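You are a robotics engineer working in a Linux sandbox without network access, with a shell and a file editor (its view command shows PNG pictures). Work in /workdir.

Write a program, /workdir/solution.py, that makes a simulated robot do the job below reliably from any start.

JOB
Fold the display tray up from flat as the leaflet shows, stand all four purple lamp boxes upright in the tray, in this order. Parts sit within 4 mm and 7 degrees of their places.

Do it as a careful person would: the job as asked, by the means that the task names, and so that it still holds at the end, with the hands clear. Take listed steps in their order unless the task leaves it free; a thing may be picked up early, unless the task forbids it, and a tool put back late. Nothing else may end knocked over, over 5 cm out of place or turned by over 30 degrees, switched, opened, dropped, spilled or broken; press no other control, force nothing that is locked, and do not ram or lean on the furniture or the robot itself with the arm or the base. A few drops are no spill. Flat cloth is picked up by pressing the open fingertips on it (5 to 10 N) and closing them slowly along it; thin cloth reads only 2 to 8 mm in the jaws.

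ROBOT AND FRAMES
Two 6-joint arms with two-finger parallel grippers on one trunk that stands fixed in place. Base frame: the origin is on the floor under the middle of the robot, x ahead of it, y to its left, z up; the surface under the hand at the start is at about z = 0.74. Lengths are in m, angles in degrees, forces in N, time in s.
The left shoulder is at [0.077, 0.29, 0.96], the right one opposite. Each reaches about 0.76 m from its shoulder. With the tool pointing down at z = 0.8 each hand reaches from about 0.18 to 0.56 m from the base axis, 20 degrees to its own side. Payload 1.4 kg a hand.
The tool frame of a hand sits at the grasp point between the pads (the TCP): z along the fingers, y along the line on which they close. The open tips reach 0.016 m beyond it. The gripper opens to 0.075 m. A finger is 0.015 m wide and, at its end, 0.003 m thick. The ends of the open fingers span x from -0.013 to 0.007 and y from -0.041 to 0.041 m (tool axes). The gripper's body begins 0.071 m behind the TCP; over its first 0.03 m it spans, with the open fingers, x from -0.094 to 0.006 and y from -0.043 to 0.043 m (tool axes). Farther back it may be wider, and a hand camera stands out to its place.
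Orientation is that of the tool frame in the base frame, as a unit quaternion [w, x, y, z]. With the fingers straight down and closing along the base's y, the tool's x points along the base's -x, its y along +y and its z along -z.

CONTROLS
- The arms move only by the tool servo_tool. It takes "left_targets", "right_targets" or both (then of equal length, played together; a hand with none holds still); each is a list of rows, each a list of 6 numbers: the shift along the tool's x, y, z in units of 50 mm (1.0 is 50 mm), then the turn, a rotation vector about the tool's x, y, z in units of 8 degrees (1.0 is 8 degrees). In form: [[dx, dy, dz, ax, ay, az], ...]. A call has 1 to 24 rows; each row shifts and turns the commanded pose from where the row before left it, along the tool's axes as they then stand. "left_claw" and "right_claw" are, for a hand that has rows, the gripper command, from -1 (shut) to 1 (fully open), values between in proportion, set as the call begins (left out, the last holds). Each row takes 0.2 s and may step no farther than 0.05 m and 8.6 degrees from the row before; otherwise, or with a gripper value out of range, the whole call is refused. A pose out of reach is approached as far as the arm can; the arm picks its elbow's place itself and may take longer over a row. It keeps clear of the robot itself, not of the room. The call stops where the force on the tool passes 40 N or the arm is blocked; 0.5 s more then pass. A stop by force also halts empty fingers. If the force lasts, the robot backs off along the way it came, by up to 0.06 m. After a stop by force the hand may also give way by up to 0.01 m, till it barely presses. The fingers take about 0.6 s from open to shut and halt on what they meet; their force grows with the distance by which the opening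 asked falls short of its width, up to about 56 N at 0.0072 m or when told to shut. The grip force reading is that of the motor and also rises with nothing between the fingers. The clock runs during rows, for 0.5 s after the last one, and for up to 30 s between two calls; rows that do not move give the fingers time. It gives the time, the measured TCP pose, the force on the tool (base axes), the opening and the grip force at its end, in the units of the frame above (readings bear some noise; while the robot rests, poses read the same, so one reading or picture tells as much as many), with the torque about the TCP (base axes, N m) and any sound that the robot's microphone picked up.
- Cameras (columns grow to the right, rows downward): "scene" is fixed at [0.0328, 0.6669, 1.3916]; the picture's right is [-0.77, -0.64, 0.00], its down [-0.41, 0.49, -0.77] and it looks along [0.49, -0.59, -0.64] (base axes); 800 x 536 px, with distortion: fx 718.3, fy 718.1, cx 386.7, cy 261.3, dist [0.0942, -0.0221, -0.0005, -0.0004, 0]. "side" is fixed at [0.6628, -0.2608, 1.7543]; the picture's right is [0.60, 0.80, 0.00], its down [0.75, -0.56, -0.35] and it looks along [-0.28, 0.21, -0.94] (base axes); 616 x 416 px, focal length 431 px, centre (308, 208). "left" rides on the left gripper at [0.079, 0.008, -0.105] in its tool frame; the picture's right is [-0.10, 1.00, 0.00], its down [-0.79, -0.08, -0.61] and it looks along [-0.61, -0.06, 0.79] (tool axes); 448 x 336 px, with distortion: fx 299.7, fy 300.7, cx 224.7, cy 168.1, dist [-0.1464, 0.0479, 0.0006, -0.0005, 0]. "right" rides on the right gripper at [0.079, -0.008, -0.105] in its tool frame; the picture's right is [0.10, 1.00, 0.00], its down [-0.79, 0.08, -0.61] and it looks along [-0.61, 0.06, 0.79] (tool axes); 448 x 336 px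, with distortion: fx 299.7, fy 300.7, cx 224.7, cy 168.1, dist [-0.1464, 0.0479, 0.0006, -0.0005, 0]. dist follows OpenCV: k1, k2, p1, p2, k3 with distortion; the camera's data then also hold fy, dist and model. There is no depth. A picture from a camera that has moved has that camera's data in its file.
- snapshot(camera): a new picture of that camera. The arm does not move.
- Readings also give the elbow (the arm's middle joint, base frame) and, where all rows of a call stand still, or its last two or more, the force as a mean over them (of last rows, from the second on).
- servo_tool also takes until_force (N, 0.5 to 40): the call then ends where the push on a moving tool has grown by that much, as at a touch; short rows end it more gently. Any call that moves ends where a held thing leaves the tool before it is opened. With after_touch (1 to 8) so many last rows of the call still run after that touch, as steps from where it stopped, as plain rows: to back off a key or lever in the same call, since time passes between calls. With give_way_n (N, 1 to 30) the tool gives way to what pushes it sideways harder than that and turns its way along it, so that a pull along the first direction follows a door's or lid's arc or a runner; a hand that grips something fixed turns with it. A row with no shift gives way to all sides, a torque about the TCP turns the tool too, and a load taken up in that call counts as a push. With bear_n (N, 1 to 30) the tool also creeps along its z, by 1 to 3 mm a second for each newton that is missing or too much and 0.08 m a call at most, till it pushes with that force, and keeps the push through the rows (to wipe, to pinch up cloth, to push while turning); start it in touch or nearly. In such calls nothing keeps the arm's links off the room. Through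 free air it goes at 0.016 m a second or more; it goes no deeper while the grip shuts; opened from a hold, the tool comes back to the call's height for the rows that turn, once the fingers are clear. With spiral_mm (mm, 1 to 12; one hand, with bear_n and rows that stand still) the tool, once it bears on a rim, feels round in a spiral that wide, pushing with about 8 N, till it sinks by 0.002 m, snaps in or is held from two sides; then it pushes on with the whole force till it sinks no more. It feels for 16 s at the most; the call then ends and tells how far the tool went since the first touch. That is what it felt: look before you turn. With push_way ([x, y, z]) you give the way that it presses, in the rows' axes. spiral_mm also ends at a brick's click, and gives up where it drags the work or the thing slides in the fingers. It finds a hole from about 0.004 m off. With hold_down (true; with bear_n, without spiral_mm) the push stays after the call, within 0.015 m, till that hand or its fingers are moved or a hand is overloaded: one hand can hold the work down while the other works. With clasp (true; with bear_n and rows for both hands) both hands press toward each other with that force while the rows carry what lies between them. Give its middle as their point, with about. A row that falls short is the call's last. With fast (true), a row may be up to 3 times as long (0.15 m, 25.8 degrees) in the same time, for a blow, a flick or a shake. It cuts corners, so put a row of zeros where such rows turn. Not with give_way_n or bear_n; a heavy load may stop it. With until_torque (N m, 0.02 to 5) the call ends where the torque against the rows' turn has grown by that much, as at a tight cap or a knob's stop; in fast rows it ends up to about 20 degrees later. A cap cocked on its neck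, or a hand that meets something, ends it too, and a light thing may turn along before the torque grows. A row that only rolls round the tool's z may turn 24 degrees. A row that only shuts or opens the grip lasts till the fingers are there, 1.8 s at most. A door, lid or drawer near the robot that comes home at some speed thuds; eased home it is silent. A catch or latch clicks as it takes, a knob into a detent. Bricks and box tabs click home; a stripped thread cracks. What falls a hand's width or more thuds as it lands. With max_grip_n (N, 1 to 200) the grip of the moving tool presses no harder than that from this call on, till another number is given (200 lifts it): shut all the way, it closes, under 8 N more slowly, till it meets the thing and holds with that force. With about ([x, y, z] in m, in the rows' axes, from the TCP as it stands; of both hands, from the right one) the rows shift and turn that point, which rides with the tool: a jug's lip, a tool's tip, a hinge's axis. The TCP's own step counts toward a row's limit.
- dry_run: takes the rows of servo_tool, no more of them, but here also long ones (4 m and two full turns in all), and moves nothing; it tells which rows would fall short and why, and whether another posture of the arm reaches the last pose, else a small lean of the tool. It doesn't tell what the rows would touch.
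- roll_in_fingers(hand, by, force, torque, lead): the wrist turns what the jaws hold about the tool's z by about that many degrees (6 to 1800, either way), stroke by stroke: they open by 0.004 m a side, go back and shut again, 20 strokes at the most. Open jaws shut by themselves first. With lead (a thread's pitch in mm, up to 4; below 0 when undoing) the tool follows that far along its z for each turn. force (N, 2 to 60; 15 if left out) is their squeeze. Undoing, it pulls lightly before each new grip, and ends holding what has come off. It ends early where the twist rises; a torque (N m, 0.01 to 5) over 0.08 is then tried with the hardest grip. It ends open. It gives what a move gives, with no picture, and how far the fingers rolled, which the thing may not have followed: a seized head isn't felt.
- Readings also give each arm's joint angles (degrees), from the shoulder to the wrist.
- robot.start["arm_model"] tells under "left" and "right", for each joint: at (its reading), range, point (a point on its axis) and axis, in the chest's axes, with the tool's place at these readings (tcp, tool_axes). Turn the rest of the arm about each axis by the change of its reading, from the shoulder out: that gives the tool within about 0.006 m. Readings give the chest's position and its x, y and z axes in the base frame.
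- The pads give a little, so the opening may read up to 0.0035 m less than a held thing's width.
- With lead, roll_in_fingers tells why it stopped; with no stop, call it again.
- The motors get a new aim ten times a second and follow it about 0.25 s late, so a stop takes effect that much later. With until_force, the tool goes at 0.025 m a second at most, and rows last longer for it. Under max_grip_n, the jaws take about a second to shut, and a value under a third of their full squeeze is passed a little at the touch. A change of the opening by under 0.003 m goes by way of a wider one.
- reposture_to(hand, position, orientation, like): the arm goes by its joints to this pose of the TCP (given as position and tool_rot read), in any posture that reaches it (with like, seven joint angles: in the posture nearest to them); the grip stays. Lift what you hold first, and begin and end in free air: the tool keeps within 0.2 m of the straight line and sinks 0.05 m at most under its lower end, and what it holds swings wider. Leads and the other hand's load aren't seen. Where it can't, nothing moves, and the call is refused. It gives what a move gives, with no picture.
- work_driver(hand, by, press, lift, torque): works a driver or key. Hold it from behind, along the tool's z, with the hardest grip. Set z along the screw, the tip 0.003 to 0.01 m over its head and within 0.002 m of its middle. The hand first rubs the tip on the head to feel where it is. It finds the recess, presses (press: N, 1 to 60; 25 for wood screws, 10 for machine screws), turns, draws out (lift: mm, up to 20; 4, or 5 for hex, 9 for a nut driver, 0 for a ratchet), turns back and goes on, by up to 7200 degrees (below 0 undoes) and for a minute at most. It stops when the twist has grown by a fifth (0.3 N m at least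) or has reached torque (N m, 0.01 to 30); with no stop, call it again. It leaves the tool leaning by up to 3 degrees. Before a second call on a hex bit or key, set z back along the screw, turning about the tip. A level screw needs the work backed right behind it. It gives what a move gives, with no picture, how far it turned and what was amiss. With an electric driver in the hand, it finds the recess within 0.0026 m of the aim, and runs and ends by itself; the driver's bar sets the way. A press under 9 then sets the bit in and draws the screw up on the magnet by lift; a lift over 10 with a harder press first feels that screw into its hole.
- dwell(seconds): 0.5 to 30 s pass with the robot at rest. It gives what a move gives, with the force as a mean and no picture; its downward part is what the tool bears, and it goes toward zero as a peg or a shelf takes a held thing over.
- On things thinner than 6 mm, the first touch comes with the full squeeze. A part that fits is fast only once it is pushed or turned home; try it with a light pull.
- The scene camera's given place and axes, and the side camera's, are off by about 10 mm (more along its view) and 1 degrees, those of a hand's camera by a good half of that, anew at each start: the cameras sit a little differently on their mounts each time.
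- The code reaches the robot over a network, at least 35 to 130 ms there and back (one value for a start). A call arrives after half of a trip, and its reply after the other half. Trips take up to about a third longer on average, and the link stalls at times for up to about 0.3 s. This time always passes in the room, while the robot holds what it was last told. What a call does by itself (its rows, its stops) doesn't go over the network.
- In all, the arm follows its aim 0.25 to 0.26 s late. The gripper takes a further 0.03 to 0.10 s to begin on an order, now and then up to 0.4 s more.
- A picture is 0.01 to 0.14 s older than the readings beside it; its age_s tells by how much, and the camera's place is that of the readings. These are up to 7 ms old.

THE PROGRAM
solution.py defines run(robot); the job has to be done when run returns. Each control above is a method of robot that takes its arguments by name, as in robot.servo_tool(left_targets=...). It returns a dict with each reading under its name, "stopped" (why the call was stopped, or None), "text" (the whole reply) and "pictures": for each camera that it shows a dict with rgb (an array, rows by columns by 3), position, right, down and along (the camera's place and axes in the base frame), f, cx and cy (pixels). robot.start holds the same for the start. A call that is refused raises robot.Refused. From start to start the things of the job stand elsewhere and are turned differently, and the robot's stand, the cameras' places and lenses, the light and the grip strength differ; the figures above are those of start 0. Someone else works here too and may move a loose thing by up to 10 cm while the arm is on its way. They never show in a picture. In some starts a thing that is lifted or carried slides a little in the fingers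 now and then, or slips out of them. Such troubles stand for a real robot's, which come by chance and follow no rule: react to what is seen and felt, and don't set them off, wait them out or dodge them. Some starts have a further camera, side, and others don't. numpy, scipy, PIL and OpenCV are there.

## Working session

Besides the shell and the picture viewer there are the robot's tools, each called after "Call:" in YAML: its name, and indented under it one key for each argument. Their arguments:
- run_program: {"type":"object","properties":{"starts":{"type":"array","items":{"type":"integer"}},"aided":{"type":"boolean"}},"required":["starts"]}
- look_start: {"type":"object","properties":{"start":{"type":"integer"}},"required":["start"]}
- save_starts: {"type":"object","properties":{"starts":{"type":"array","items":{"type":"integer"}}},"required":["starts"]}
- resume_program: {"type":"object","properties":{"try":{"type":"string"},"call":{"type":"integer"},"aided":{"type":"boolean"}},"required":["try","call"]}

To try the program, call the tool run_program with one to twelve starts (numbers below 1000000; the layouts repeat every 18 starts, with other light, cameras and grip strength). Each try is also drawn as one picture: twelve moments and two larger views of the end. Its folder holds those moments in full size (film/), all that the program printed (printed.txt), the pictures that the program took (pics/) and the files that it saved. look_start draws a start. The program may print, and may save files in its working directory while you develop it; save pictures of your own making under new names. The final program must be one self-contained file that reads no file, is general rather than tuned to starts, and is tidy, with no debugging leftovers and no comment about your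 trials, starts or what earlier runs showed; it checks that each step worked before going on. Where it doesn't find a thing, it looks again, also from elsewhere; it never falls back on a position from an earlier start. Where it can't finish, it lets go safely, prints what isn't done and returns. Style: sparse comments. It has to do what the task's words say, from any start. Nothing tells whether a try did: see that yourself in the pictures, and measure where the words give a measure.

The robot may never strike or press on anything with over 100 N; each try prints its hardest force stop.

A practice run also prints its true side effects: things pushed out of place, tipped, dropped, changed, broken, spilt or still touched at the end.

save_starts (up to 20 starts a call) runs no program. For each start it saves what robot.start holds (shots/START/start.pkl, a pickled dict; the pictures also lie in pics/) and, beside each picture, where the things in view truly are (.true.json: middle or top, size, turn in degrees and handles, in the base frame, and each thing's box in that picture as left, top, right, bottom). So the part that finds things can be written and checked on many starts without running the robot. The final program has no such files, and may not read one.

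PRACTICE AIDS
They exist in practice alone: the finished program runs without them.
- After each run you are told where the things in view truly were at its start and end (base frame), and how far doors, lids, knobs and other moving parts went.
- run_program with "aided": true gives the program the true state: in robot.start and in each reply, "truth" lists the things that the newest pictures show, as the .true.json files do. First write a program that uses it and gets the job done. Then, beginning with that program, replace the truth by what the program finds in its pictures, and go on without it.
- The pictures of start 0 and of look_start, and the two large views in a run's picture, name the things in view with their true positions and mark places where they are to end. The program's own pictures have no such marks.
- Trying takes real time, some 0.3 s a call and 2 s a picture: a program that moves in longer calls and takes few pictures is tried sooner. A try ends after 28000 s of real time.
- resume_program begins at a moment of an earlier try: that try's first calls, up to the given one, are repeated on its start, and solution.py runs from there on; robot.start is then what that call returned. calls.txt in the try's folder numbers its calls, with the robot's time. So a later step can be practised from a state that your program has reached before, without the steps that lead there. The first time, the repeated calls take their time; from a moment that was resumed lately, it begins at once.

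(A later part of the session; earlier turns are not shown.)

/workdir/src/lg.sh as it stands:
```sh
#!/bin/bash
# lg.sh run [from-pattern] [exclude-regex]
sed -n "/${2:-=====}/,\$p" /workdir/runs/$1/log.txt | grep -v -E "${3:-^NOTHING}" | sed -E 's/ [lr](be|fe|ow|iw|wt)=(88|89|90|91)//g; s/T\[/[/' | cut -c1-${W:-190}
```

```bash
cd /workdir/src; W=170 ./lg.sh 054_start8 "=====" " (drag|light|roll|lift|tilt) " | sed -E 's/ lbe=[0-9]+ lfe=[0-9]+//g' | head -50
```

```text
336/0 ===== locking the end walls | bw=80 fw=83 rbe=79 rfe=86 [0.365, 0.008, 5, 0] [-2.3 -0.1 -0.8 -4.4 -2.4  1.6 -0.   0.1 -0.1] [-3.   0.2 -0.2  2.8 -0.7 
339/655 fit l sur 0 hits 125 sh 0.73 fw=83 lfe=85 rfe=87 bw=80 lbe=86 rbe=82 [0.372 -0.008 1.8] | bw=80 fw=83 rbe=79 rfe=86 [0.365, 0.008, 5, 0]
342/660 hold l [-48.4  38.6  16.8] F [  2  -1 -20] w 2.0 | bw=80 fw=90 rbe=79 rfe=86 [0.363, 0.007, 5, 0]
345/663 fit r sur 0 hits 114 sh 0.83 fw=91 lfe=85 rfe=86 bw=80 lbe=86 rbe=82 [0.370 -0.009 1.6] | bw=80 fw=90 rbe=79 rfe=86 [0.363, 0.007, 5, 0]
351/676 raise r [ -6.  162.3  80.7] F [ 3 -2  1] w 0.0 | bw=79 fw=90 rbe=80 rfe=86 riw=8 row=60 rwt=9 [0.368, 0.012, 6, 0]
357/682 tuck r [ -3.6 108.3  27.7] F [-1  3 -3] w 34.0 | bw=78 fw=90 riw=74 rwt=68 [0.368, 0.012, 6, 0]
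358/683 tuck r [ -3.5 114.2  19.8] F [ 0  1 -3] w 22.0 | bw=78 fw=90 riw=96 rwt=67 [0.368, 0.012, 6, 0]
360/686 clamp r [ -4.7 119.   19.9] F [-1  1  0] w 8.5 | bw=78 fw=90 riw=113 rwt=67 [0.368, 0.012, 6, 0]
399/735 off r [ -7.5 119.3  96.6] F [-4  2  1] w 40.5 | bw=78 fw=90 rbe=79 rfe=86 riw=72 row=52 rwt=37 [0.368, 0.011, 6, 0]
401/739 choices [(151, 90, 85, 95), (192, 51, 40, 70), (148, 30, 25, 10), (150, 10, 5, 5)]
401/739 fit r sur 6 hits 105 sh 0.88 fw=91 lfe=85 rfe=86 bw=80 lbe=87 rbe=81 row=52 rwt=40 riw=70 [0.376 -0.009 2.1] | bw=78 fw=90 rbe=79 rfe=86 riw=71 row=
405/746 released l [-47.6  66.5 114.3] F [-2  3  0] w 45.2 | bw=78 fw=83 rbe=79 rfe=86 riw=71 row=52 rwt=37 [0.368, 0.011, 6, 0]
407/748 fit l sur 2 hits 149 sh 0.79 fw=82 lfe=85 rfe=86 bw=79 lbe=87 rbe=81 row=52 rwt=39 riw=68 [0.376 -0.006 2.7] | bw=78 fw=83 rbe=79 rfe=86 riw=71 row=
410/752 hold l [45.7 40.3 14.8] F [  2  -3 -20] w 2.0 | bw=90 fw=82 rbe=85 rfe=86 riw=71 row=50 rwt=37 [0.37, 0.011, 6, 0]
412/756 fit r sur 2 hits 82 sh 0.55 fw=82 lfe=85 rfe=86 bw=91 lbe=87 rbe=80 row=51 rwt=40 riw=68 [0.378 -0.010 2.5] | bw=90 fw=82 rbe=85 rfe=86 riw=71 row=5
414/758 fit r sur 2 hits 106 sh 1.00 fw=82 lfe=85 rfe=86 bw=90 lbe=87 rbe=81 row=51 rwt=40 riw=68 [0.377 -0.012 3.0] | bw=90 fw=82 rbe=85 rfe=86 riw=71 row=
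416/762 again r [ -3.3 183.4  45.1] F [ 1 -1 -1] w 50.0 | bw=90 fw=82 rbe=85 rfe=86 riw=71 row=50 rwt=37 [0.37, 0.01, 6, 0]
417/764 again r [ -5.6 135.3  44.3] F [-2  0  1] w 50.0 | bw=90 fw=82 rbe=86 rfe=86 riw=72 row=53 rwt=37 [0.37, 0.01, 6, 0]
418/765 again r [ -6.5 108.1  54.7] F [ 3 -1 -1] w 50.0 | bw=90 fw=82 riw=72 row=82 rwt=37 [0.37, 0.01, 6, 0]
419/766 again r [ -6.4 102.5  48.6] F [-3 -1  2] w 50.0 | bw=90 fw=82 riw=71 row=82 rwt=37 [0.37, 0.01, 6, 0]
420/768 again r [ -6.5 108.   44.5] F [ 3 -2 -3] w 50.0 | bw=90 fw=82 riw=85 row=77 rwt=38 [0.37, 0.01, 6, 0]
421/769 tuck r [ -5.1 111.1  26.9] F [-1  0 -2] w 34.0 | bw=90 fw=83 riw=99 row=87 rwt=49 [0.37, 0.01, 6, 0]
422/770 tuck r [ -4.7 115.2  18.2] F [ 0  1 -2] w 22.2 | bw=90 fw=83 riw=109 rwt=56 [0.37, 0.01, 6, 0]
424/772 clamp r [ -5.6 118.2  19.4] F [0 1 0] w 8.5 | bw=90 fw=83 riw=120 rwt=59 [0.37, 0.01, 6, 0]
468/827 off r [ -7.  120.4  98. ] F [1 0 2] w 40.0 | bw=90 fw=82 riw=109 rwt=70 [0.37, 0.01, 6, 0]
470/831 choices [(147, 90, 85, 95), (111, 51, 40, 70), (118, 30, 25, 10), (118, 10, 5, 5)]
470/831 fit r sur 1 hits 82 sh 0.58 fw=83 lfe=85 rfe=85 bw=90 lbe=87 rbe=81 rwt=85 riw=95 [0.378 -0.010 2.7] | bw=90 fw=82 riw=109 rwt=69 [0.37, 0.01, 6, 0]
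474/838 released l [ 45.7  64.7 111.7] F [1 0 3] w 44.5 | bw=80 fw=82 rbe=79 rfe=86 riw=72 row=51 rwt=69 [0.368, 0.009, 7, 0]
477/844 fit r sur 8 hits 67 sh 0.40 fw=82 lfe=85 rfe=86 bw=81 lbe=87 rbe=81 rwt=85 riw=95 [0.378 -0.026 3.4] | bw=80 fw=82 rbe=79 rfe=86 riw=72 row=51 rwt=4
479/846 fit r sur 10 hits 89 sh 0.74 fw=82 lfe=85 rfe=86 bw=81 lbe=87 rbe=81 rwt=85 riw=95 [0.376 -0.028 3.3] | bw=80 fw=82 rbe=79 rfe=86 riw=72 row=51 rwt=
482/851 hold r [42.  38.1 12.6] F [ -3   2 -16] w 2.0 | bw=89 fw=82 rbe=85 rfe=86 riw=72 row=49 rwt=40 [0.364, 0.008, 7, 0]
484/854 fit l sur 1 hits 65 sh 0.45 fw=82 lfe=85 rfe=86 bw=89 lbe=87 rbe=81 rwt=85 riw=95 [0.372 -0.030 3.3] | bw=90 fw=82 rbe=85 rfe=86 riw=72 row=49 rwt=4
486/856 fit l sur 8 hits 76 sh 0.99 fw=82 lfe=85 rfe=86 bw=89 lbe=86 rbe=81 rwt=85 riw=95 [0.372 -0.012 3.3] | bw=90 fw=82 rbe=85 rfe=86 riw=72 row=49 rwt=4
492/869 raise l [ -5.6 161.6  82.4] F [-2  0  2] w 0.0 | bw=90 fw=82 liw=8 low=62 lwt=9 rbe=85 rfe=86 riw=72 row=49 rwt=40 [0.368, 0.006, 6, 0]
498/875 tuck l [ -2.6 108.4  28.8] F [ 0  1 -2] w 34.5 | bw=90 fw=82 liw=49 rbe=85 rfe=86 riw=72 row=49 rwt=40 [0.368, 0.006, 6, 0]
499/876 tuck l [ -2.5 114.4  20.5] F [ 0  2 -3] w 21.5 | bw=90 fw=82 liw=73 rbe=85 rfe=86 riw=72 row=49 rwt=40 [0.368, 0.006, 6, 0]
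500/877   STOP stopped in row 4 (left hand): the held thing left the tool; the commanded pose is now the measured one
501/879 clamp l [ -4.4 120.   21.8] F [-1  0  0] w 8.8 | bw=90 fw=82 liw=111 lwt=69 rbe=85 rfe=86 riw=72 row=49 rwt=40 [0.368, 0.006, 6, 0]
506/886   EXTRA heard click
509/889 off l [ -7.2 120.8  97.7] F [0 0 2] w 40.3 | bw=90 fw=82 liw=97 lwt=82 rbe=85 rfe=86 riw=72 row=49 rwt=40 [0.368, 0.006, 6, 0]
512/894 choices [(58, 90, 85, 95)]
512/894 fit l sur 2 hits 83 sh 0.64 fw=82 lfe=85 rfe=86 bw=89 lbe=86 rbe=81 lwt=85 liw=95 rwt=85 riw=95 [0.374 -0.013 2.7] | bw=90 fw=82 liw=97 lwt=82 rbe=85 rfe=86 riw=7
516/901 released r [ 42.3  66.4 108.8] F [-1  2  1] w 44.5 | bw=91 fw=82 liw=97 lwt=82 rbe=87 rfe=86 riw=72 row=49 rwt=40 [0.367, 0.007, 6, 0]
516/901 ===== squaring the walls | bw=91 fw=82 liw=97 lwt=82 rbe=87 rfe=86 riw=72 row=49 rwt=40 [0.367, 0.007, 6, 0] [-2.4  0.  -0.9 -4.5 -2.5  1.4 -0.   0.1 -0.1] [-2.9 
520/907 fit l sur 12 hits 86 sh 0.54 fw=82 lfe=85 rfe=86 bw=92 lbe=86 rbe=81 lwt=85 liw=95 rwt=85 riw=95 [0.373 -0.027 2.3] | bw=91 fw=82 liw=97 lwt=82 rbe=87 rfe=86 riw=
522/909 fit l sur 2 hits 89 sh 0.85 fw=82 lfe=85 rfe=86 bw=91 lbe=86 rbe=81 lwt=85 liw=95 rwt=85 riw=95 [0.374 -0.012 2.8] | bw=91 fw=82 liw=97 lwt=82 rbe=87 rfe=86 riw=7
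525/915 hold l [-48.4  38.8  17.7] F [  0  -2 -20] w 2.0 | bw=91 fw=90 liw=97 lwt=82 rbe=87 rfe=86 riw=72 row=49 rwt=40 [0.366, 0.007, 6, 0]
528/919 released l [-47.1  66.2 116.5] F [1 0 1] w 45.0 | bw=91 fw=91 liw=97 lwt=82 rbe=87 rfe=87 riw=72 row=49 rwt=40 [0.366, 0.008, 6, 0]
530/921 fit l sur 3 hits 105 sh 0.70 fw=92 lfe=85 rfe=86 bw=91 lbe=86 rbe=81 lwt=85 liw=95 rwt=85 riw=95 [0.373 -0.011 3.2] | bw=91 fw=91 liw=97 lwt=82 rbe=87 rfe=87 riw=
533/926 hold l [44.7 40.2 14.4] F [ -1  -1 -20] w 2.0 | bw=91 fw=91 liw=97 lwt=82 rbe=86 rfe=87 riw=72 row=49 rwt=40 [0.366, 0.007, 7, 1]
```

```bash
cd /workdir/src; ls -la; wc -l s*.py; cat s4_fold.py
```

```text
total 164
drwxr-xr-x 2 agent agent  4096 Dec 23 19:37 .
drwxr-xr-x 9 agent agent  4096 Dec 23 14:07 ..
-rw-r--r-- 1 agent agent   730 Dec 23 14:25 build.py
-rw-r--r-- 1 agent agent  4802 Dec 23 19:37 dbg.py
-rw-r--r-- 1 agent agent  1106 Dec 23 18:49 ends.py
-rw-r--r-- 1 agent agent  2682 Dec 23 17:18 h1.py
-rw-r--r-- 1 agent agent  1687 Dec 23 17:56 h2.py
-rw-r--r-- 1 agent agent   254 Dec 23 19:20 h3.py
-rwxr-xr-x 1 agent agent   219 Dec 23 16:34 lg.sh
-rw-r--r-- 1 agent agent  1228 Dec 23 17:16 off.py
-rw-r--r-- 1 agent agent 10533 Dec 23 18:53 s1_arm.py
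-rw-r--r-- 1 agent agent 16379 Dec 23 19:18 s2_see.py
-rw-r--r-- 1 agent agent 11163 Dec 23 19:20 s3_room.py
-rw-r--r-- 1 agent agent 15170 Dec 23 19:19 s4_fold.py
-rw-r--r-- 1 agent agent 18604 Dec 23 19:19 s5_job.py
-rwxr-xr-x 1 agent agent   518 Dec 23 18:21 sm.sh
-rw-r--r-- 1 agent agent   258 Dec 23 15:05 sub.py
-rw-r--r-- 1 agent agent  1587 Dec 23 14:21 t1.py
-rw-r--r-- 1 agent agent  1266 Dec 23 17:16 t2.py
-rw-r--r-- 1 agent agent   409 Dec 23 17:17 t3.py
-rw-r--r-- 1 agent agent  1510 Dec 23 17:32 t4.py
-rw-r--r-- 1 agent agent   372 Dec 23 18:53 t5.py
-rw-r--r-- 1 agent agent   597 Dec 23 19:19 t6.py
-rw-r--r-- 1 agent agent   420 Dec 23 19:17 t7.py
-rw-r--r-- 1 agent agent   904 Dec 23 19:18 t8.py
-rw-r--r-- 1 agent agent   923 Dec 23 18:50 walls.py
  267 s1_arm.py
  307 s2_see.py
  215 s3_room.py
  307 s4_fold.py
  396 s5_job.py
    4 sub.py
 1496 total
# ---------------------------------------------------------------- folding

def blank_sides(start, goal):
    """For each end of the blank, the side from which it must be pushed."""
    ahead, spin = local(goal[:2], np.r_[start[:2], (start[2] + goal[2]) / 2])[0], np.radians(goal[2] - start[2])
    return {side: BACK if ahead < side * spin * 0.075 else FRONT for side in (1, -1)}


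def push_blank(rig, bench, start, goal):
    """Slides the blank with a fingertip in a notch at each end, between flap and ear."""
    sides, sideways, rots = blank_sides(start, goal), local(goal[:2], start)[1], {}

    def notch(hand, place, gap=0.0):
        finger = np.abs(turn(z=place[2]).T @ rots.get(hand, down()))[:2, :2] @ [0.0075, 0.003]
        x, y = np.array([0.047, EAR_END + 0.006 * (sideways * hand.side > 0)]) + finger + gap
        return placed(np.array([x * sides[hand.side], y * hand.side, 0]), place)

    def stage(place, force, gap=0.0, lift=0.0, sliding=0.0):
        poses = {}
        for hand in rig.hands:
            way = notch(hand, goal) - notch(hand, start)
            push = force * (sliding * way / max(length(way), 0.02) - UP)
            poses[hand] = hand.at(notch(hand, place, gap) + lift * UP + lag[hand], rots[hand], push)
        return poses

    def play(*stages, **args):
        rig.play({hand: [poses[hand] for poses in stages] for hand in rig.hands}, **args)

    def ease(hand, R):
        poses = [(notch(hand, place, 0.008) - R @ TIP, R) for place in (start, goal)]
        return min(4, *(min(slack(hand.side, (p + 0.03 * UP, R)), 150 * bench.leaflet_gap((p, R))) for p, R in poses))

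    lag = {hand: np.zeros(3) for hand in rig.hands}
    for hand in rig.hands:
        yaw = bearing(hand.side, (notch(hand, start) + notch(hand, goal)) / 2)
        rots[hand] = max((down(yaw, lean) for lean in range(0, 55, 5)), key=lambda R: ease(hand, R))
    rig.travel(stage(start, 0, 0.008, 0.02), width=0, max_grip_n=200)
    play(stage(start, 0, 0.008), stage(start, 4, 0.008), step=0.008)
    trace_drag(rig, {hand: notch(hand, start, 0.008) for hand in rig.hands}, [angles(R @ down().T) for R in rots.values()], sides)  #D
    play(*[stage(place, 4, sliding=0.7) for place in np.linspace(start, goal, 6)], step=0.012, wait=1)
    trace_drag(rig, {hand: notch(hand, goal) for hand in rig.hands})  #D
    for hand in rig.hands:
        p, R = hand.pose
        lag[hand] = np.clip(notch(hand, goal) - p - R @ TIP, -0.02, 0.02) * [1, 1, 0]
    play(stage(goal, 4, sliding=0.7), wait=1)
    trace_drag(rig, {hand: notch(hand, goal) for hand in rig.hands})  #D
    lag = {hand: np.zeros(3) for hand in rig.hands}
    play(stage(goal, 2, 0.004), stage(goal, 0, 0.008, 0.015), stage(goal, 0, 0.008, 0.09), step=0.02)


class LongWall:
    """Raises the front or the back wall with the left hand."""
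    ALONG = 0.09

    def __init__(self, hand, k):
        self.hand, self.k, self.work, self.missed = hand, k, None, False
        self.insets = deque((0.0012, 0.0032, -0.001, 0.005))
        self.crease, self.slant = np.array([k * CREASE, self.ALONG, CARD / 2]), 25 if k == FRONT else 10

    def rot(self, lean):
        return turn(y=-self.k * lean) @ down(-90, self.slant)

    def lean(self):
        return -self.k * angles(self.work.rot() @ self.rot(0).T)[1]

    def inner_tip(self, width):
        return TIP + [0.004, -self.k * (width / 2 + 0.001), 0]

    def raise_from(self, place, angle):
        flat, self.missed = angle < 11 or (self.missed and angle < 25), False
        self.work, self.slant = Work(self.hand, place), 5 if flat else 25 if self.k == FRONT else 10
        if flat:
            self.break_crease()
        elif angle < 55:
            self.scoop()
        else:
            self.overfold(angle)
        self.hand.go(self.work.at(self.work.point() + 0.06 * UP, self.work.rot()))

    def break_crease(self):
        """One fingertip pins the floor while the other catches the wall's edge, and the hand rocks it up."""
        hand, work, lean = self.hand, self.work, -2.0
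        middle = np.array([self.k * (0.069 - self.insets[0]) + 0.001, self.ALONG, 0.002])

        def press(*forces, **args):
            hand.go(*[work.at(middle, self.rot(lean), -f * UP) for f in forces], **args)

        def rock(force, *leans, **args):
            hand.go(*[work.at(root, self.rot(lean + a), -force * UP, tip) for a in leans], **args)

        hand.travel(work.at(middle + 0.02 * UP, self.rot(lean)), 0.09, width=OPEN, max_grip_n=200)
        press(3, step=0.008)
        middle[:2] = work.point()[:2]
        press(8, 13, 18, 23)
        trace_work(work, "land", "lean %.1f" % self.lean())  #D
        # Pressed down, the soft wrist gives way toward the lean at which both tips bear.
        for _ in range(2):
            lean = self.lean() + 0.4
            press(23)
        press(23, wait=3, width=0, max_grip_n=10)
        trace_work(work, "sq", "cmd %.1f lean %.1f" % (lean, self.lean()))  #D
        tip = self.inner_tip(hand.width)
        root = np.r_[work.point(tip)[:2], 0.002]
        for grip, leans in ((10, [3]), (15, [3, 7]), (21, [7, 13, 19]), (21, [26, 32])):
            if hand.width > 0.044:
                rock(26, *leans, width=0, max_grip_n=grip)
                trace_work(work, "rock", grip, leans)  #D
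                if grip == 15 and hand.width < 0.058:
                    self.insets.rotate(-1)
        if hand.width > 0.044:
            hand.rig.dwell(3)
            trace_work(work, "rocked")  #D
            rock(12, 24, 16)
        hand.go(work.at(root + 0.004 * UP, self.rot(self.lean()), spot=tip), width=OPEN, wait=1, max_grip_n=200)

    def scoop(self):
        """The inner fingertip holds the floor down while the outer one closes under the wall."""
        hand, work, R = self.hand, self.work, self.rot(-2)
        tip, foot = self.inner_tip(0.072), self.crease + [-self.k * 0.011, 0, 0.001]
        hand.travel(work.at(foot + 0.012 * UP, R, spot=tip), 0.09, width=0.072, max_grip_n=200)
        hand.go(work.at(foot + 0.004 * UP, R, spot=tip), *[work.at(foot, R, -f * UP, tip) for f in (3, 6)])
        trace_work(work, "land")  #D
        hand.go(width=0, wait=3)
        trace_work(work, "close")  #D
        self.missed = hand.width < 0.001
        if not self.missed:
            start, crease, flat = self.lean(), self.crease.copy(), hand.width < 0.004
            if flat:
                crease[0] = work.point()[0]
            spot = TIP + work.rot().T @ (crease - work.point())
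            top = 43 if flat else start + 38
            self.swing(crease, spot, start, top, start if flat else top - 18, 3 * flat)
        hand.go(width=0.072, wait=2)

    def overfold(self, angle):
        """Card springs back, so the wall is held well past upright for a while."""
        hand, work, start = self.hand, self.work, 0.5
        out = max(0.012, 0.053 * np.cos(np.radians(angle)))
        grip = np.array([self.k * (CREASE + out / 2), self.ALONG, 0.022])
        hand.travel(work.at(grip, self.rot(start)), 0.09, width=out + 0.03, max_grip_n=200)
        hand.go(work.at([self.k * 0.048, *grip[1:]], self.rot(start)), width=0, wait=2)
        trace_work(work, "close")  #D
        if hand.width > 0.001:
            spot = TIP + work.rot().T @ ((self.crease - work.point()) * [0, 1, 1])
            self.swing(self.crease, spot, start, start + (55 if self.k == FRONT else 46), start, 20)
        hand.go(width=0.04, wait=2)

    def swing(self, crease, spot, start, top, end, seconds):
        hand, work = self.hand, self.work
        most = 10 if seconds > 10 else 6
        hand.go(*[work.at(crease, self.rot(a), -min(most, 3 + 2 * i) * UP, spot)
                  for i, a in enumerate(np.linspace(start, top, 8))], wait=1)
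        if seconds:
            hand.rig.dwell(seconds)
        trace_work(work, "held", "lean %.1f" % self.lean())  #D
        hand.go(*[work.at(crease, self.rot(a), -3 * UP, spot) for a in np.linspace(top, end, 2 + int((top - end) / 8))[1:]])


class Holder:
    """A hand that grips a long wall, keeps it upright and holds the tray down by it."""
    R = down(-90, 20)

    def __init__(self, work, k):
        self.hand, self.k, self.work, self.pressed = work.hand, k, work, False
        self.grip = np.array([k * CREASE, 0.035, 0.018])

    def take(self, press):
        hand, work = self.hand, self.work
        hand.travel(work.at(self.grip + [self.k * 0.008, 0, 0], self.R), 0.1, width=0.06, max_grip_n=200)
        hand.go(work.at(self.grip, self.R), width=0, wait=2)
        self.grip[2] = work.point()[2]
        if not self.holds():
            return False
        if press:
            hand.go(*self.pressing())
        self.pressed = press
        trace_work(work, "hold")  #D
        return True

    def shift(self, goal):
        start = np.r_[self.work.origin[:2], angles(self.work.axes @ self.work.mirror)[2]]
        way = [Work(self.hand, place).at(self.grip + 0.002 * UP, self.R) for place in np.linspace(start, goal, 5)]
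        self.hand.go(*way, step=0.012, wait=1)
        self.work = Work(self.hand, goal)

    def holds(self):
        return 0.001 < self.hand.width < 0.005

    def pressing(self):
        return [self.work.at(self.grip, self.R, -f * UP) for f in (0, 7, 14, 20)]

    def about(self, pivot, swing, force):
        return self.work.at(pivot, swing @ self.R, force * UP, TIP + self.R.T @ (pivot - self.grip))

    def tip_up(self):
        """Lifts the tray's other end."""
        self.hand.go(*self.pressing()[::-1], self.about(np.array([self.grip[0], END, 0]), turn(x=-8), 2), step=0.01)
        trace_work(self.work, "tilt")  #D

    def release(self, lean=14):
        """Leans the wall in before letting go, so that it springs back to upright."""
        hand, work = self.hand, self.work
        if self.holds():
            crease = np.r_[self.grip[:2], CARD / 2]
            hand.go(*self.pressing()[:0:-1] * self.pressed, self.about(crease, turn(y=-self.k * lean), -5),
                    work.at(self.grip, self.R, -2 * UP))
        hand.go(width=0.045, wait=1)
        hand.go(work.at(self.grip + [0, 0.03, 0.1], self.R))
        trace_work(work, "released")  #D


def sweep_ear(work, k):
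    """The shut fingers push an ear round its crease, past square."""
    hand, R, spot = work.hand, down(-90, 35), TIP - [0.011, 0, 0]

    def at(angle, force=0.0, z=0.027, gap=0.0):
        c, s = np.cos(np.radians(angle)), np.sin(np.radians(angle))
        push, touch = np.array([-k * c, -s, 0]), np.array([k * (0.047 - 0.027 * s), EAR_HINGE + 0.027 * c, z])
        return work.at(touch - (abs(c) * 0.009 + s * 0.003 + 0.002 + gap) * push, R, force * push, spot)

    hand.travel(at(0, gap=0.018), 0.09, width=0, max_grip_n=200)
    hand.go(*[at(a, 1.5 + a / 60) for a in (0, 20, 40, 60, 80, 100, 120, 138)], step=0.012)
    hand.rig.dwell(15)
    trace_work(work, "ear held")  #D
    hand.go(*[at(a) for a in (110, 85, 65)], at(65, z=0.085, gap=0.01), step=0.02)


class EndWall:
    """Rolls an end flap over the ears till its tab clicks into the floor."""
    X = -0.005
    FOLDS = (90, 85, 95), (51, 40, 70), (30, 25, 10), (10, 5, 5)

    def __init__(self, work):
        self.work, self.hand, self.rig = work, work.hand, work.hand.rig

    def at(self, y, z, lean=0, force=(0, 0), finger=0.0):
        return self.work.at([self.X, y, z], turn(x=-lean) @ down(), [0, *force], TIP + [0, finger, 0])

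    def under(self, angle, lean, force):
        a, e = np.radians([angle, 110 - lean])
        y, z = 0.114 * np.array([np.cos(a), np.sin(a)]) - 0.028 * np.array([np.cos(e), np.sin(e)])
        return self.at(END + 0.002 + y, CARD / 2 + z, lean, force * np.array([-np.sin(a + 0.6), np.cos(a + 0.6)]))

    def roll(self, holder):
        """With the tray tipped up the shut fingers get under the flap; they raise it and fold it inward."""
        hand, under = self.hand, self.under
        hand.travel(self.at(0.26, 0.09, 25), width=0, max_grip_n=200)
        hand.go(self.at(0.26, 0.014, 45))
        holder.tip_up()
        hand.go(self.at(0.222, 0.014, 45), step=0.02)
        self.rig.play({hand: [under(24, 45, 1), under(28, 45, 1), under(32, 44, 1.5), under(36, 42, 1.5)],
                       holder.hand: holder.pressing()}, step=0.015)
        trace_work(self.work, "lift")  #D
        hand.go(under(48, 34, 2), under(60, 24, 2), under(72, 12, 2), step=0.015)
        trace_work(self.work, "raise")  #D
        hand.go(self.at(0.14, 0.088, 0, (-2, 0), -0.025), width=0.05, step=0.015)
        for y, z, *force in ((0.115, 0.088, -3, 0), (0.097, 0.078, -3, -2), (0.086, 0.062, -2, -3), (0.085, 0.045, 0, -4)):
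            hand.go(self.at(y, z, 0, force, -0.025), step=0.01)
            trace_work(self.work, "roll")  #D

    def roll_again(self):
        """The outer finger pushes a wall that has sprung back upright, and the inner one folds it down."""
        self.hand.travel(self.at(0.205, 0.07, 45, finger=0.025), width=0.05, max_grip_n=200)
        for y, z, lean, *force in ((0.2, 0.025, 45, 0, 0), (0.155, 0.026, 45, -1, 0), (0.131, 0.035, 45, -3, 0),
                                   (0.132, 0.042, 22, -3, -2), (0.135, 0.045, 0, 0, -4)):
            self.hand.go(self.at(y, z, lean, force, 0.025), step=0.012)
            trace_work(self.work, "again")  #D

    def lock(self):
        """True if the tab clicked."""
        hand, clicks = self.hand, self.rig.clicks
        for y, z, width in ((0.113, 0.028, 0.034), (0.12, 0.02, 0.022)):
            hand.go(self.at(y, z, 0, (0, -4)), width=width, step=0.01)
            trace_work(self.work, "tuck")  #D
        for width in (0.013, 0.006):
            hand.go(self.at(0.12, 0.026, 0, (0, -2)), width=width, wait=3)
        trace_work(self.work, "clamp")  #D
        for _ in range(10):
            if self.rig.clicks == clicks:
                self.stroke(clicks)
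        hand.go(width=0.04, wait=2, max_grip_n=200)
        hand.go(self.at(0.12, 0.1))
        trace_work(self.work, "off")  #D
        return self.rig.clicks > clicks

    def stroke(self, clicks):
        """Gripping lightly, the fingers slide down the outer wall and draw the inner one into its slot."""
        hand, rig = self.hand, self.rig
        hand.go(self.at(0.12, 0.032), width=0.013, wait=2, max_grip_n=200)
        hand.go(width=0, wait=3, max_grip_n=7)
        trace_work(self.work, "light", rig.last[hand.name + "_gripper_force"])  #D
        if rig.last[hand.name + "_gripper_force"] < 24:
            for force in (20, 27, 33):
                if rig.clicks == clicks and self.work.point()[2] > 0.014:
                    hand.go(self.at(0.12, 0.026, 0, (0, -force)), wait=1)
                    trace_work(self.work, "drag", force, rig.last[hand.name + "_gripper_force"])  #D
            hand.go(self.at(0.12, 0.018, 0, (0, -2)))


def seat_top(work):
    hand, R, spot = work.hand, down(-90), TIP - [0.003, 0, 0]
    hand.travel(work.at([0, 0.122, 0.066], R, spot=spot), 0.09, width=0, max_grip_n=200)
    hand.go(*[work.at([0, 0.122, 0.055], R, -f * UP, spot) for f in (0, 4, 8, 14, 20, 26)], step=0.008, wait=3)
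    trace_work(work, "seat")  #D
    hand.go(work.at([0, 0.122, 0.09], R, spot=spot), step=0.02)
```

```bash
cd /workdir/src; cat s5_job.py
```

```text
# ---------------------------------------------------------------- the job

SURVEY = ((0.22, 0.19, 0.26, 0, 0), (0.22, 0.43, 0.26, 0, 0), (0.42, 0.45, 0.29, 0, 15),
          (0.43, 0.2, 0.29, 0, 15), (0.33, 0.28, 0.26, -90, 0))
WIDER_SURVEY = ((0.24, 0.22, 0.26, -90, -15), (0.24, 0.36, 0.26, 90, 0), (0.44, 0.38, 0.24, 70, 0),
                (0.5, 0.3, 0.24, 0, 10), (0.48, 0.22, 0.22, -90, 0))
LEANS = (-25, -12, 0, 12, 25, 35, 45, 55)
LOOKOUTS = (((0, 0.16, 0.125), -90), ((-0.03, 0.2, 0.2), -60), ((0.03, 0.24, 0.24), -90))


class Job:
    def __init__(self, robot):
        self.rig = Rig(robot)
        self.tray = Tray(self.rig.hands)
        self.bench = Bench(self.tray)
        self.front_place = self.work_place = None
        self.failures, self.surveyed = Counter(), False

    def steps(self):
        return (("finding the blank and the boxes", self.find_things),
                ("clearing room to work", self.clear_room),
                ("raising the front wall", lambda: self.raise_wall(FRONT, self.front_place)),
                ("raising the back wall", lambda: self.raise_wall(BACK, self.work_place)),
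                ("turning in the ears", self.turn_ears),
                ("locking the end walls", self.lock_ends),
                ("squaring the walls", self.square_walls),
                ("standing the boxes in the tray", self.fill))

    # -- looking

    def survey(self, stations):
        views = []
        for x, y, z, yaw, lean in stations:
            self.rig.travel({hand: (above((x, y * hand.side), z), down(yaw * hand.side, lean))
                             for hand in self.rig.hands}, 0.18, width=OPEN, wait=2, max_grip_n=200)
            views += [hand.view() for hand in self.rig.hands]
        return views

    def find_things(self):
        views = []
        for stations in (SURVEY, WIDER_SURVEY):
            views += self.survey(stations)
            for hand in self.rig.hands:
                hand.mount = find_mount([view for view in views if view.hand is hand])
            for view in views:
                view.settle()
            ranked = sorted(((*self.tray.discover(view), view) for view in views), key=lambda entry: -entry[0])
            trace("discover", [(int(s), p) for s, p, _ in ranked[:4]])  #D
            self.tray.state[Tray.PLACE] = ranked[0][1]
            self.tray.touched(0.05)
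            sightings = 0
            for score, place, view in ranked:
                if score > 100 and length((place - self.tray.place)[:2]) < 0.1:
                    view.settle()
                    sightings += self.tray.observe(view, span=0.09)
            for view in views:
                view.settle()
                self.bench.note(view)
            self.bench.boxes = locate_boxes(views, 4)
            if sightings and len(self.bench.boxes) == 4 and all(hand.mount for hand in self.rig.hands):
                break
        else:
            raise Unfinished("they don't all show in the pictures")
        self.bench.find_leaflet()
        edge, limit = self.bench.front_edge(), max(0.36, self.bench.leaflet.min() - 0.17)
        self.work_place = np.array([max(min(0.37, limit), edge + 0.1), 0, 0])
        self.front_place = np.array([max(min(0.385, limit), edge + 0.16), 0, 20])
        trace("edge", edge, self.bench.leaflet.min(), self.front_place, self.work_place)  #D

    def glimpse(self, hand, point, yaw, lean, choices=()):
        work = Work(hand, self.tray.place)
        poses = [work.at(point, down(*angles)) for angles in product((yaw, -45, 0), (lean, 20, 35))]
        hand.travel(max(poses, key=lambda pose: min(slack(hand.side, pose), 2)), width=OPEN, wait=2, max_grip_n=200)
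        view = hand.view()
        self.bench.note(view)
        return self.tray.observe(view, choices)

    def look(self, hand, choices=(), holding=False):
        """A fresh look at the tray from above the hand's own end, or failing that from elsewhere."""
        if not holding:
            hand.other.rest()
        for point, yaw in LOOKOUTS:
            if self.glimpse(hand, point, yaw, 10 * holding, choices):
                return Work(hand, self.tray.place)
        raise Unfinished("the tray doesn't show in the pictures")

    # -- moving the blank

    def bring_to(self, goal, tolerance):
        for _ in range(6):
            if length((self.tray.place - goal) * [1, 0.5, 0.004]) < tolerance:
                return
            if self.tray.angle("wall", FRONT) > 55:
                holder = self.hold(self.rig.left, FRONT, press=False)
                holder.shift(goal)
                self.let_go(holder)
            else:
                push_blank(self.rig, self.bench, self.tray.place, goal)
            self.tray.state[Tray.PLACE] = goal
            self.tray.touched(0.03)
            self.look(self.rig.left)
        raise Unfinished("the tray won't slide to where the hands can work on it")

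    # -- moving boxes

    def elbow_room(self, xy):
        """How far a box standing here is from where the blank and the hands will pass; below zero it is in the way."""
        beside_front = np.r_[placed(np.array([0, 0.14, 0]), self.front_place)[:2], self.front_place[2]]
        gaps = [outside(xy, self.work_place, (0.175, 0.33)), outside(xy, self.work_place, (0.165, 0.485)),
                outside(xy, beside_front, (0.175, 0.19))]
        for place in np.linspace(self.tray.place, self.front_place, 6):
            gaps.append(outside(xy, place, (WALL_EDGE, FLAP_EDGE)) - 0.055)
            for side, k in blank_sides(self.tray.place, self.front_place).items():
                tip = placed(np.array([0.06 * k, 0.18 * side, 0]), place)[:2]
                gaps.append(length(xy - tip) - 0.14)
        return np.min(gaps, axis=0)

    def spots(self, box, cost):
        """Goals for a box on free table, the cheapest first."""
        spots = GRID[::3, ::3].reshape(-1, 2)
        costs = (cost(spots) + 100 * np.maximum(0, 0.055 - cell(self.bench.room(), spots))
                 + 100 * np.maximum(0, 0.1 - self.bench.distance(spots, box))
                 + 6 * np.maximum(0, length(np.abs(spots) - (0.06, 0.3)) - 0.5)
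                 + 10 * np.maximum(0, 0.1 - outside(spots, np.zeros(3), (0.17, 0.28))))
        return lambda hand: [(costs[i], spots[i], bearing(hand.side, spots[i]), LEANS) for i in np.argsort(costs)[:40]]

    def plan_carry(self, box, goals):
        """The hand, grip and goal that cost least. goals(hand) lists (cost, place, yaw of the hand, leans)."""
        plans = []
        for hand in self.rig.hands:
            ahead, ends = bearing(hand.side, box), goals(hand)
            for quarter, lean in product(range(-2, 3), LEANS):
                yaw = ahead + (box[2] - ahead + 45) % 90 - 45 + 90 * quarter
                spare = grip_slack(hand.side, box, yaw, lean)
                if spare < 0:
                    continue
                own = (0.003 * abs(lean - 12) + 0.03 * max(0, 8 - spare) + 0.2 * self.failures[hand.side, lean]
                       + 30 * self.bench.crowding(box, box, yaw, lean))
                for cost, xy, end_yaw, leans in ends:
                    if lean in leans and grip_slack(hand.side, xy, end_yaw, lean) > 2:
                        total = own + cost + 0.0005 * abs(end_yaw - yaw) + 30 * self.bench.crowding(box, xy, end_yaw, lean)
                        plans.append((total, Carrier(box, hand, yaw, lean), xy, end_yaw))
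                        break
        for margin, (_, carrier, xy, end_yaw) in product((0.025, 0.008), sorted(plans, key=lambda plan: plan[0])):
            way = [grip_pose(at, yaw, carrier.lean, back=back)
                   for at, yaw in ((box, carrier.yaw), (xy, end_yaw)) for back in (0.06, 0) if at[0] < 0.3]
            if not way or carrier.hand.clears_trunk(way, margin):
                return carrier, xy, end_yaw
        raise Unfinished("a box stands out of reach")

    def sight(self, box, hand, pose):
        hand.other.rest()
        hand.travel(pose, 0.125, width=OPEN, wait=2, max_grip_n=200)
        view = hand.view()
        self.bench.note(view)
        score, place = find_face(view, box, 0.04)
        trace_box(self, "face %.2f" % score, place)  #D
        # A box's side can pass for a faint lid, so that counts only right after a survey.
        found = score > (0.45 if self.surveyed else 0.66)
        if found:
            box[:] = place
        return found

    def inspect(self, box):
        """Looks at a box from close by; if it doesn't stand there, the table is surveyed anew."""
        hand = self.rig.left if box[1] > 0 else self.rig.right
        poses = [grip_pose(box, bearing(hand.side, box), lean, back=0.11) for lean in (0, 12, 25, 35, 45)]
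        if self.sight(box, hand, max(poses, key=lambda pose: min(3, slack(hand.side, pose), (pose[0][0] - 0.2) * 100))):
            return True
        self.find_boxes()
        return False

    def pick(self, box, goals):
        """Brings a hand squarely over a box and takes it. None if that failed."""
        for _ in range(3):
            plan = carrier, *_ = self.plan_carry(box, goals)
            trace("plan", carrier.hand.name, "yaw %.0f lean %.0f" % (carrier.yaw, carrier.lean), plan[1:])  #D
            before = box.copy()
            if not self.sight(box, carrier.hand, grip_pose(box, carrier.yaw, carrier.lean, back=0.06)):
                break
            twist = (box[2] - carrier.yaw + 45) % 90 - 45
            if abs(twist) < 8 and length((box - before)[:2]) < 0.012:
                carrier.yaw += twist
                if carrier.take():
                    self.failures, self.surveyed = Counter(), False
                    return plan
                break
        self.failures[carrier.hand.side, carrier.lean] += 1
        self.find_boxes()
        return None

    def find_boxes(self):
        """A box that is found near its old place keeps that, which is known more closely."""
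        views, wanted = [], 4 - len(self.bench.filled)
        for stations in (SURVEY, WIDER_SURVEY):
            views += self.survey(stations)
            found = locate_boxes(views, wanted, self.bench.stowed())
            if len(found) == wanted:
                self.bench.boxes = [next((old for old in self.bench.boxes if length((old - new)[:2]) < 0.03), new)
                                    for new in found]
                self.surveyed = True
                return
        raise Unfinished("a box doesn't show in the pictures")

    def put_on_table(self, carrier, xy, yaw):
        box = carrier.box
        if carrier.holds():
            carrier.carry(self.bench.lane(box, xy), yaw)
        carrier.set_down(box[:2].copy())
        score, place = find_face(carrier.hand.view(), box, 0.03)
        trace_box(self, "parked %.2f" % score, place)  #D
        box[:] = place
        if score < 0.45:
            self.find_boxes()

    def park(self, box):
        if self.inspect(box) and self.elbow_room(box[:2]) < 0:
            plan = self.pick(box, self.spots(box, lambda xy: length(xy - box[:2])
                                             + 30 * np.maximum(0, 0.012 - self.elbow_room(xy))))
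            if plan:
                self.put_on_table(*plan)

    def clear_room(self):
        for _ in range(16):
            in_the_way = [box for box in self.bench.boxes if self.elbow_room(box[:2]) < 0]
            if not in_the_way:
                self.look(self.rig.right)
                self.look(self.rig.left)
                if all(self.elbow_room(box[:2]) > -0.01 for box in self.bench.boxes):
                    return
            else:
                self.park(max(in_the_way, key=lambda box: box[0] + abs(box[1])))
        raise Unfinished("boxes are still in the way")

    # -- folding

    def raise_wall(self, k, place):
        hand = self.rig.left
        wall = LongWall(hand, k)
        for attempt in range(18):
            angle = self.tray.angle("wall", k)
            if angle > 55 and k == FRONT:
                place = np.array([min(place[0], 0.4), 0, 22])
            self.bring_to(place, 0.014 if angle < 11 else 0.025)
            wall.raise_from(self.tray.place, angle)
            self.tray.touched()
            if k == BACK:
                self.tray.expect(("wall", FRONT), self.tray.angle("wall", FRONT))
            self.tray.expect(("wall", k), 15 if angle < 11 else 70)
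            self.look(hand, [{("wall", k): a} for a in range(0, 101, 5)])
            if self.tray.angle("wall", k) > (82 if k == FRONT else 75) - attempt / 2 and angle > 55:
                return
        raise Unfinished("it won't stay up")

    def hold(self, hand, k, press=True):
        for _ in range(3):
            holder = Holder(self.look(hand), k)
            held = holder.take(press)
            self.tray.touched(0.006)
            self.tray.expect(("wall", k), 90)
            if held:
                return holder
            holder.release()
        raise Unfinished("the wall can't be gripped")

    def let_go(self, holder):
        holder.release()
        self.tray.touched(0.006)
        self.tray.expect(("wall", holder.k), 84)

    def turn_ears(self):
        for hand, k in product(self.rig.hands, (BACK, FRONT)):
            self.turn_ear(hand, k)

    def turn_ear(self, hand, k):
        ear = "ear", k, hand.side
        for _ in range(3):
            holder = self.hold(hand.other, k)
            sweep_ear(self.look(hand, holding=True), k)
            self.tray.touched(0.003)
            self.look(hand, [{ear: 0}, {ear: 85}], holding=True)
            hand.rest()
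            self.let_go(holder)
            if self.tray.angle(*ear) > 45:
                return
        raise Unfinished("an ear won't stay in")

    def lock_ends(self):
        for hand in self.rig.hands[::-1]:
            self.lock_end(hand)

    def lock_end(self, hand):
        """The ear of a long wall that leans out is in the flap's way, so each new try holds the other wall."""
        creases = [(name, hand.side) for name in ("outer", "top", "inner")]
        for k in (BACK, FRONT, BACK, BACK):
            holder = self.hold(hand.other, k)
            end = EndWall(self.look(hand, holding=True))
            if self.tray.angle(*creases[0]) < 40:
                end.roll(holder)
            else:
                end.roll_again()
            choices = EndWall.FOLDS[:1] if end.lock() else EndWall.FOLDS
            self.tray.touched(0.003)
            self.look(hand, [dict(zip(creases, folds)) for folds in choices], holding=True)
            hand.rest()
            self.let_go(holder)
            if self.tray.angle(*creases[0]) > 75:
                return
        raise Unfinished("a tab won't click home")

    def square_walls(self):
        """A wall that is gripped and leant in stays upright by its ears; then the end walls are pressed home."""
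        for _ in range(3):
            for k in (FRONT, BACK):
                self.let_go(self.hold(self.rig.left, k))
            for k in (FRONT, BACK):
                self.tray.expect(("wall", k), 90, 3)
            self.look(self.rig.left)
            if abs(self.tray.angle("wall", FRONT) + self.tray.angle("wall", BACK) - 182) < 6:
                break
        else:
            raise Unfinished("a long wall won't stay upright")
        for hand in self.rig.hands:
            seat_top(self.look(hand))
            self.tray.touched(0.003)

    # -- filling

    def fill(self):
        for _ in range(24):
            self.stow(min(self.bench.boxes, key=lambda box: length(box[:2] - self.tray.place[:2])))
            if len(self.bench.filled) == 4:
                return
        raise Unfinished(f"only {len(self.bench.filled)} of the four are in")

    def stow(self, box):
        """Takes a box to the tray or, if it can only be gripped at too much of a slant for that, nearer to it."""
        bench, tray = self.bench, self.tray
        self.look(self.rig.left if box[1] > 0 else self.rig.right)
        if not self.inspect(box):
            return
        nearer = self.spots(box, lambda xy: 1 + length(np.abs(xy) - (0.4, 0.3)) + 0.2 * length(xy - box[:2])
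                            + 100 * np.maximum(0, 0.09 - outside(xy, tray.place, (CREASE, END))))
        plan = self.pick(box, lambda hand: [(0, bench.in_tray(bench.slot(hand.side)[0])[:2],
                                             tray.place[2] - 90 * hand.side, (0, 12, 25)), *nearer(hand)])
        if not plan:
            return
        carrier, xy, yaw = plan
        home = box[:2].copy(), carrier.yaw
        if outside(xy, tray.place, (CREASE, END)) > 0:
            return self.put_on_table(*plan)
        lane = bench.lane(box, xy)
        if not (carrier.carry(lane, yaw) and self.let_down(carrier, lane[-1, 2])):
            return self.put_on_table(carrier, *home)
        tray.touched(0.004)
        score, place = find_face(carrier.hand.view(), box, 0.012, TALL + CARD, turns=(-4, 0, 4))
        trace_box(self, "stowed %.2f" % score, place, local(place[:2], tray.place), local(box[:2], tray.place))  #D
        bench.boxes = [other for other in bench.boxes if other is not box]
        bench.filled.append(local(box[:2], tray.place)[1])

    def let_down(self, carrier, lift):
        """Lowers a box into its slot by stages, so that it can't come down hard on a rim or a neighbour."""
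        bench, side = self.bench, carrier.hand.side
        self.glimpse(carrier.hand.other, (0, 0.31, 0.17), -90, 12)
        entry, goal = (bench.in_tray(along)[:2] for along in bench.slot(side))
        if length(entry - carrier.box[:2]) > 0.015 or not carrier.steady():
            return False
        stages = [lift, *(z for z in (TALL + 0.01, TALL - 0.012, RIM + 0.008, RIM - 0.016, 0.012) if z < lift)]
        if not (all(carrier.reach(entry, z) for z in stages) and carrier.reach(goal, 0.008)):
            if carrier.holds():
                carrier.reach(entry, lift)
            return False
        carrier.reach(goal, CARD - 0.004)
        carrier.leave()
        return True

    def withdraw(self):
        for hand in self.rig.hands:
            hand.go(width=OPEN, wait=3, max_grip_n=200)
        for hand in self.rig.hands:
            hand.rest()


def run(robot):
    job = Job(robot)
    steps = job.steps()
    steps = trace_start(job, steps)  #D
    for i, (task, step) in enumerate(steps):
        try:
            trace_step(job, task)  #D
            step()
        except (Unfinished, robot.Refused) as why:
            print(f"Stopped while {task}: {why}. Not done: {', '.join(name for name, _ in steps[i:])}.")
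            break
    trace_step(job, "end")  #D
    job.withdraw()
```

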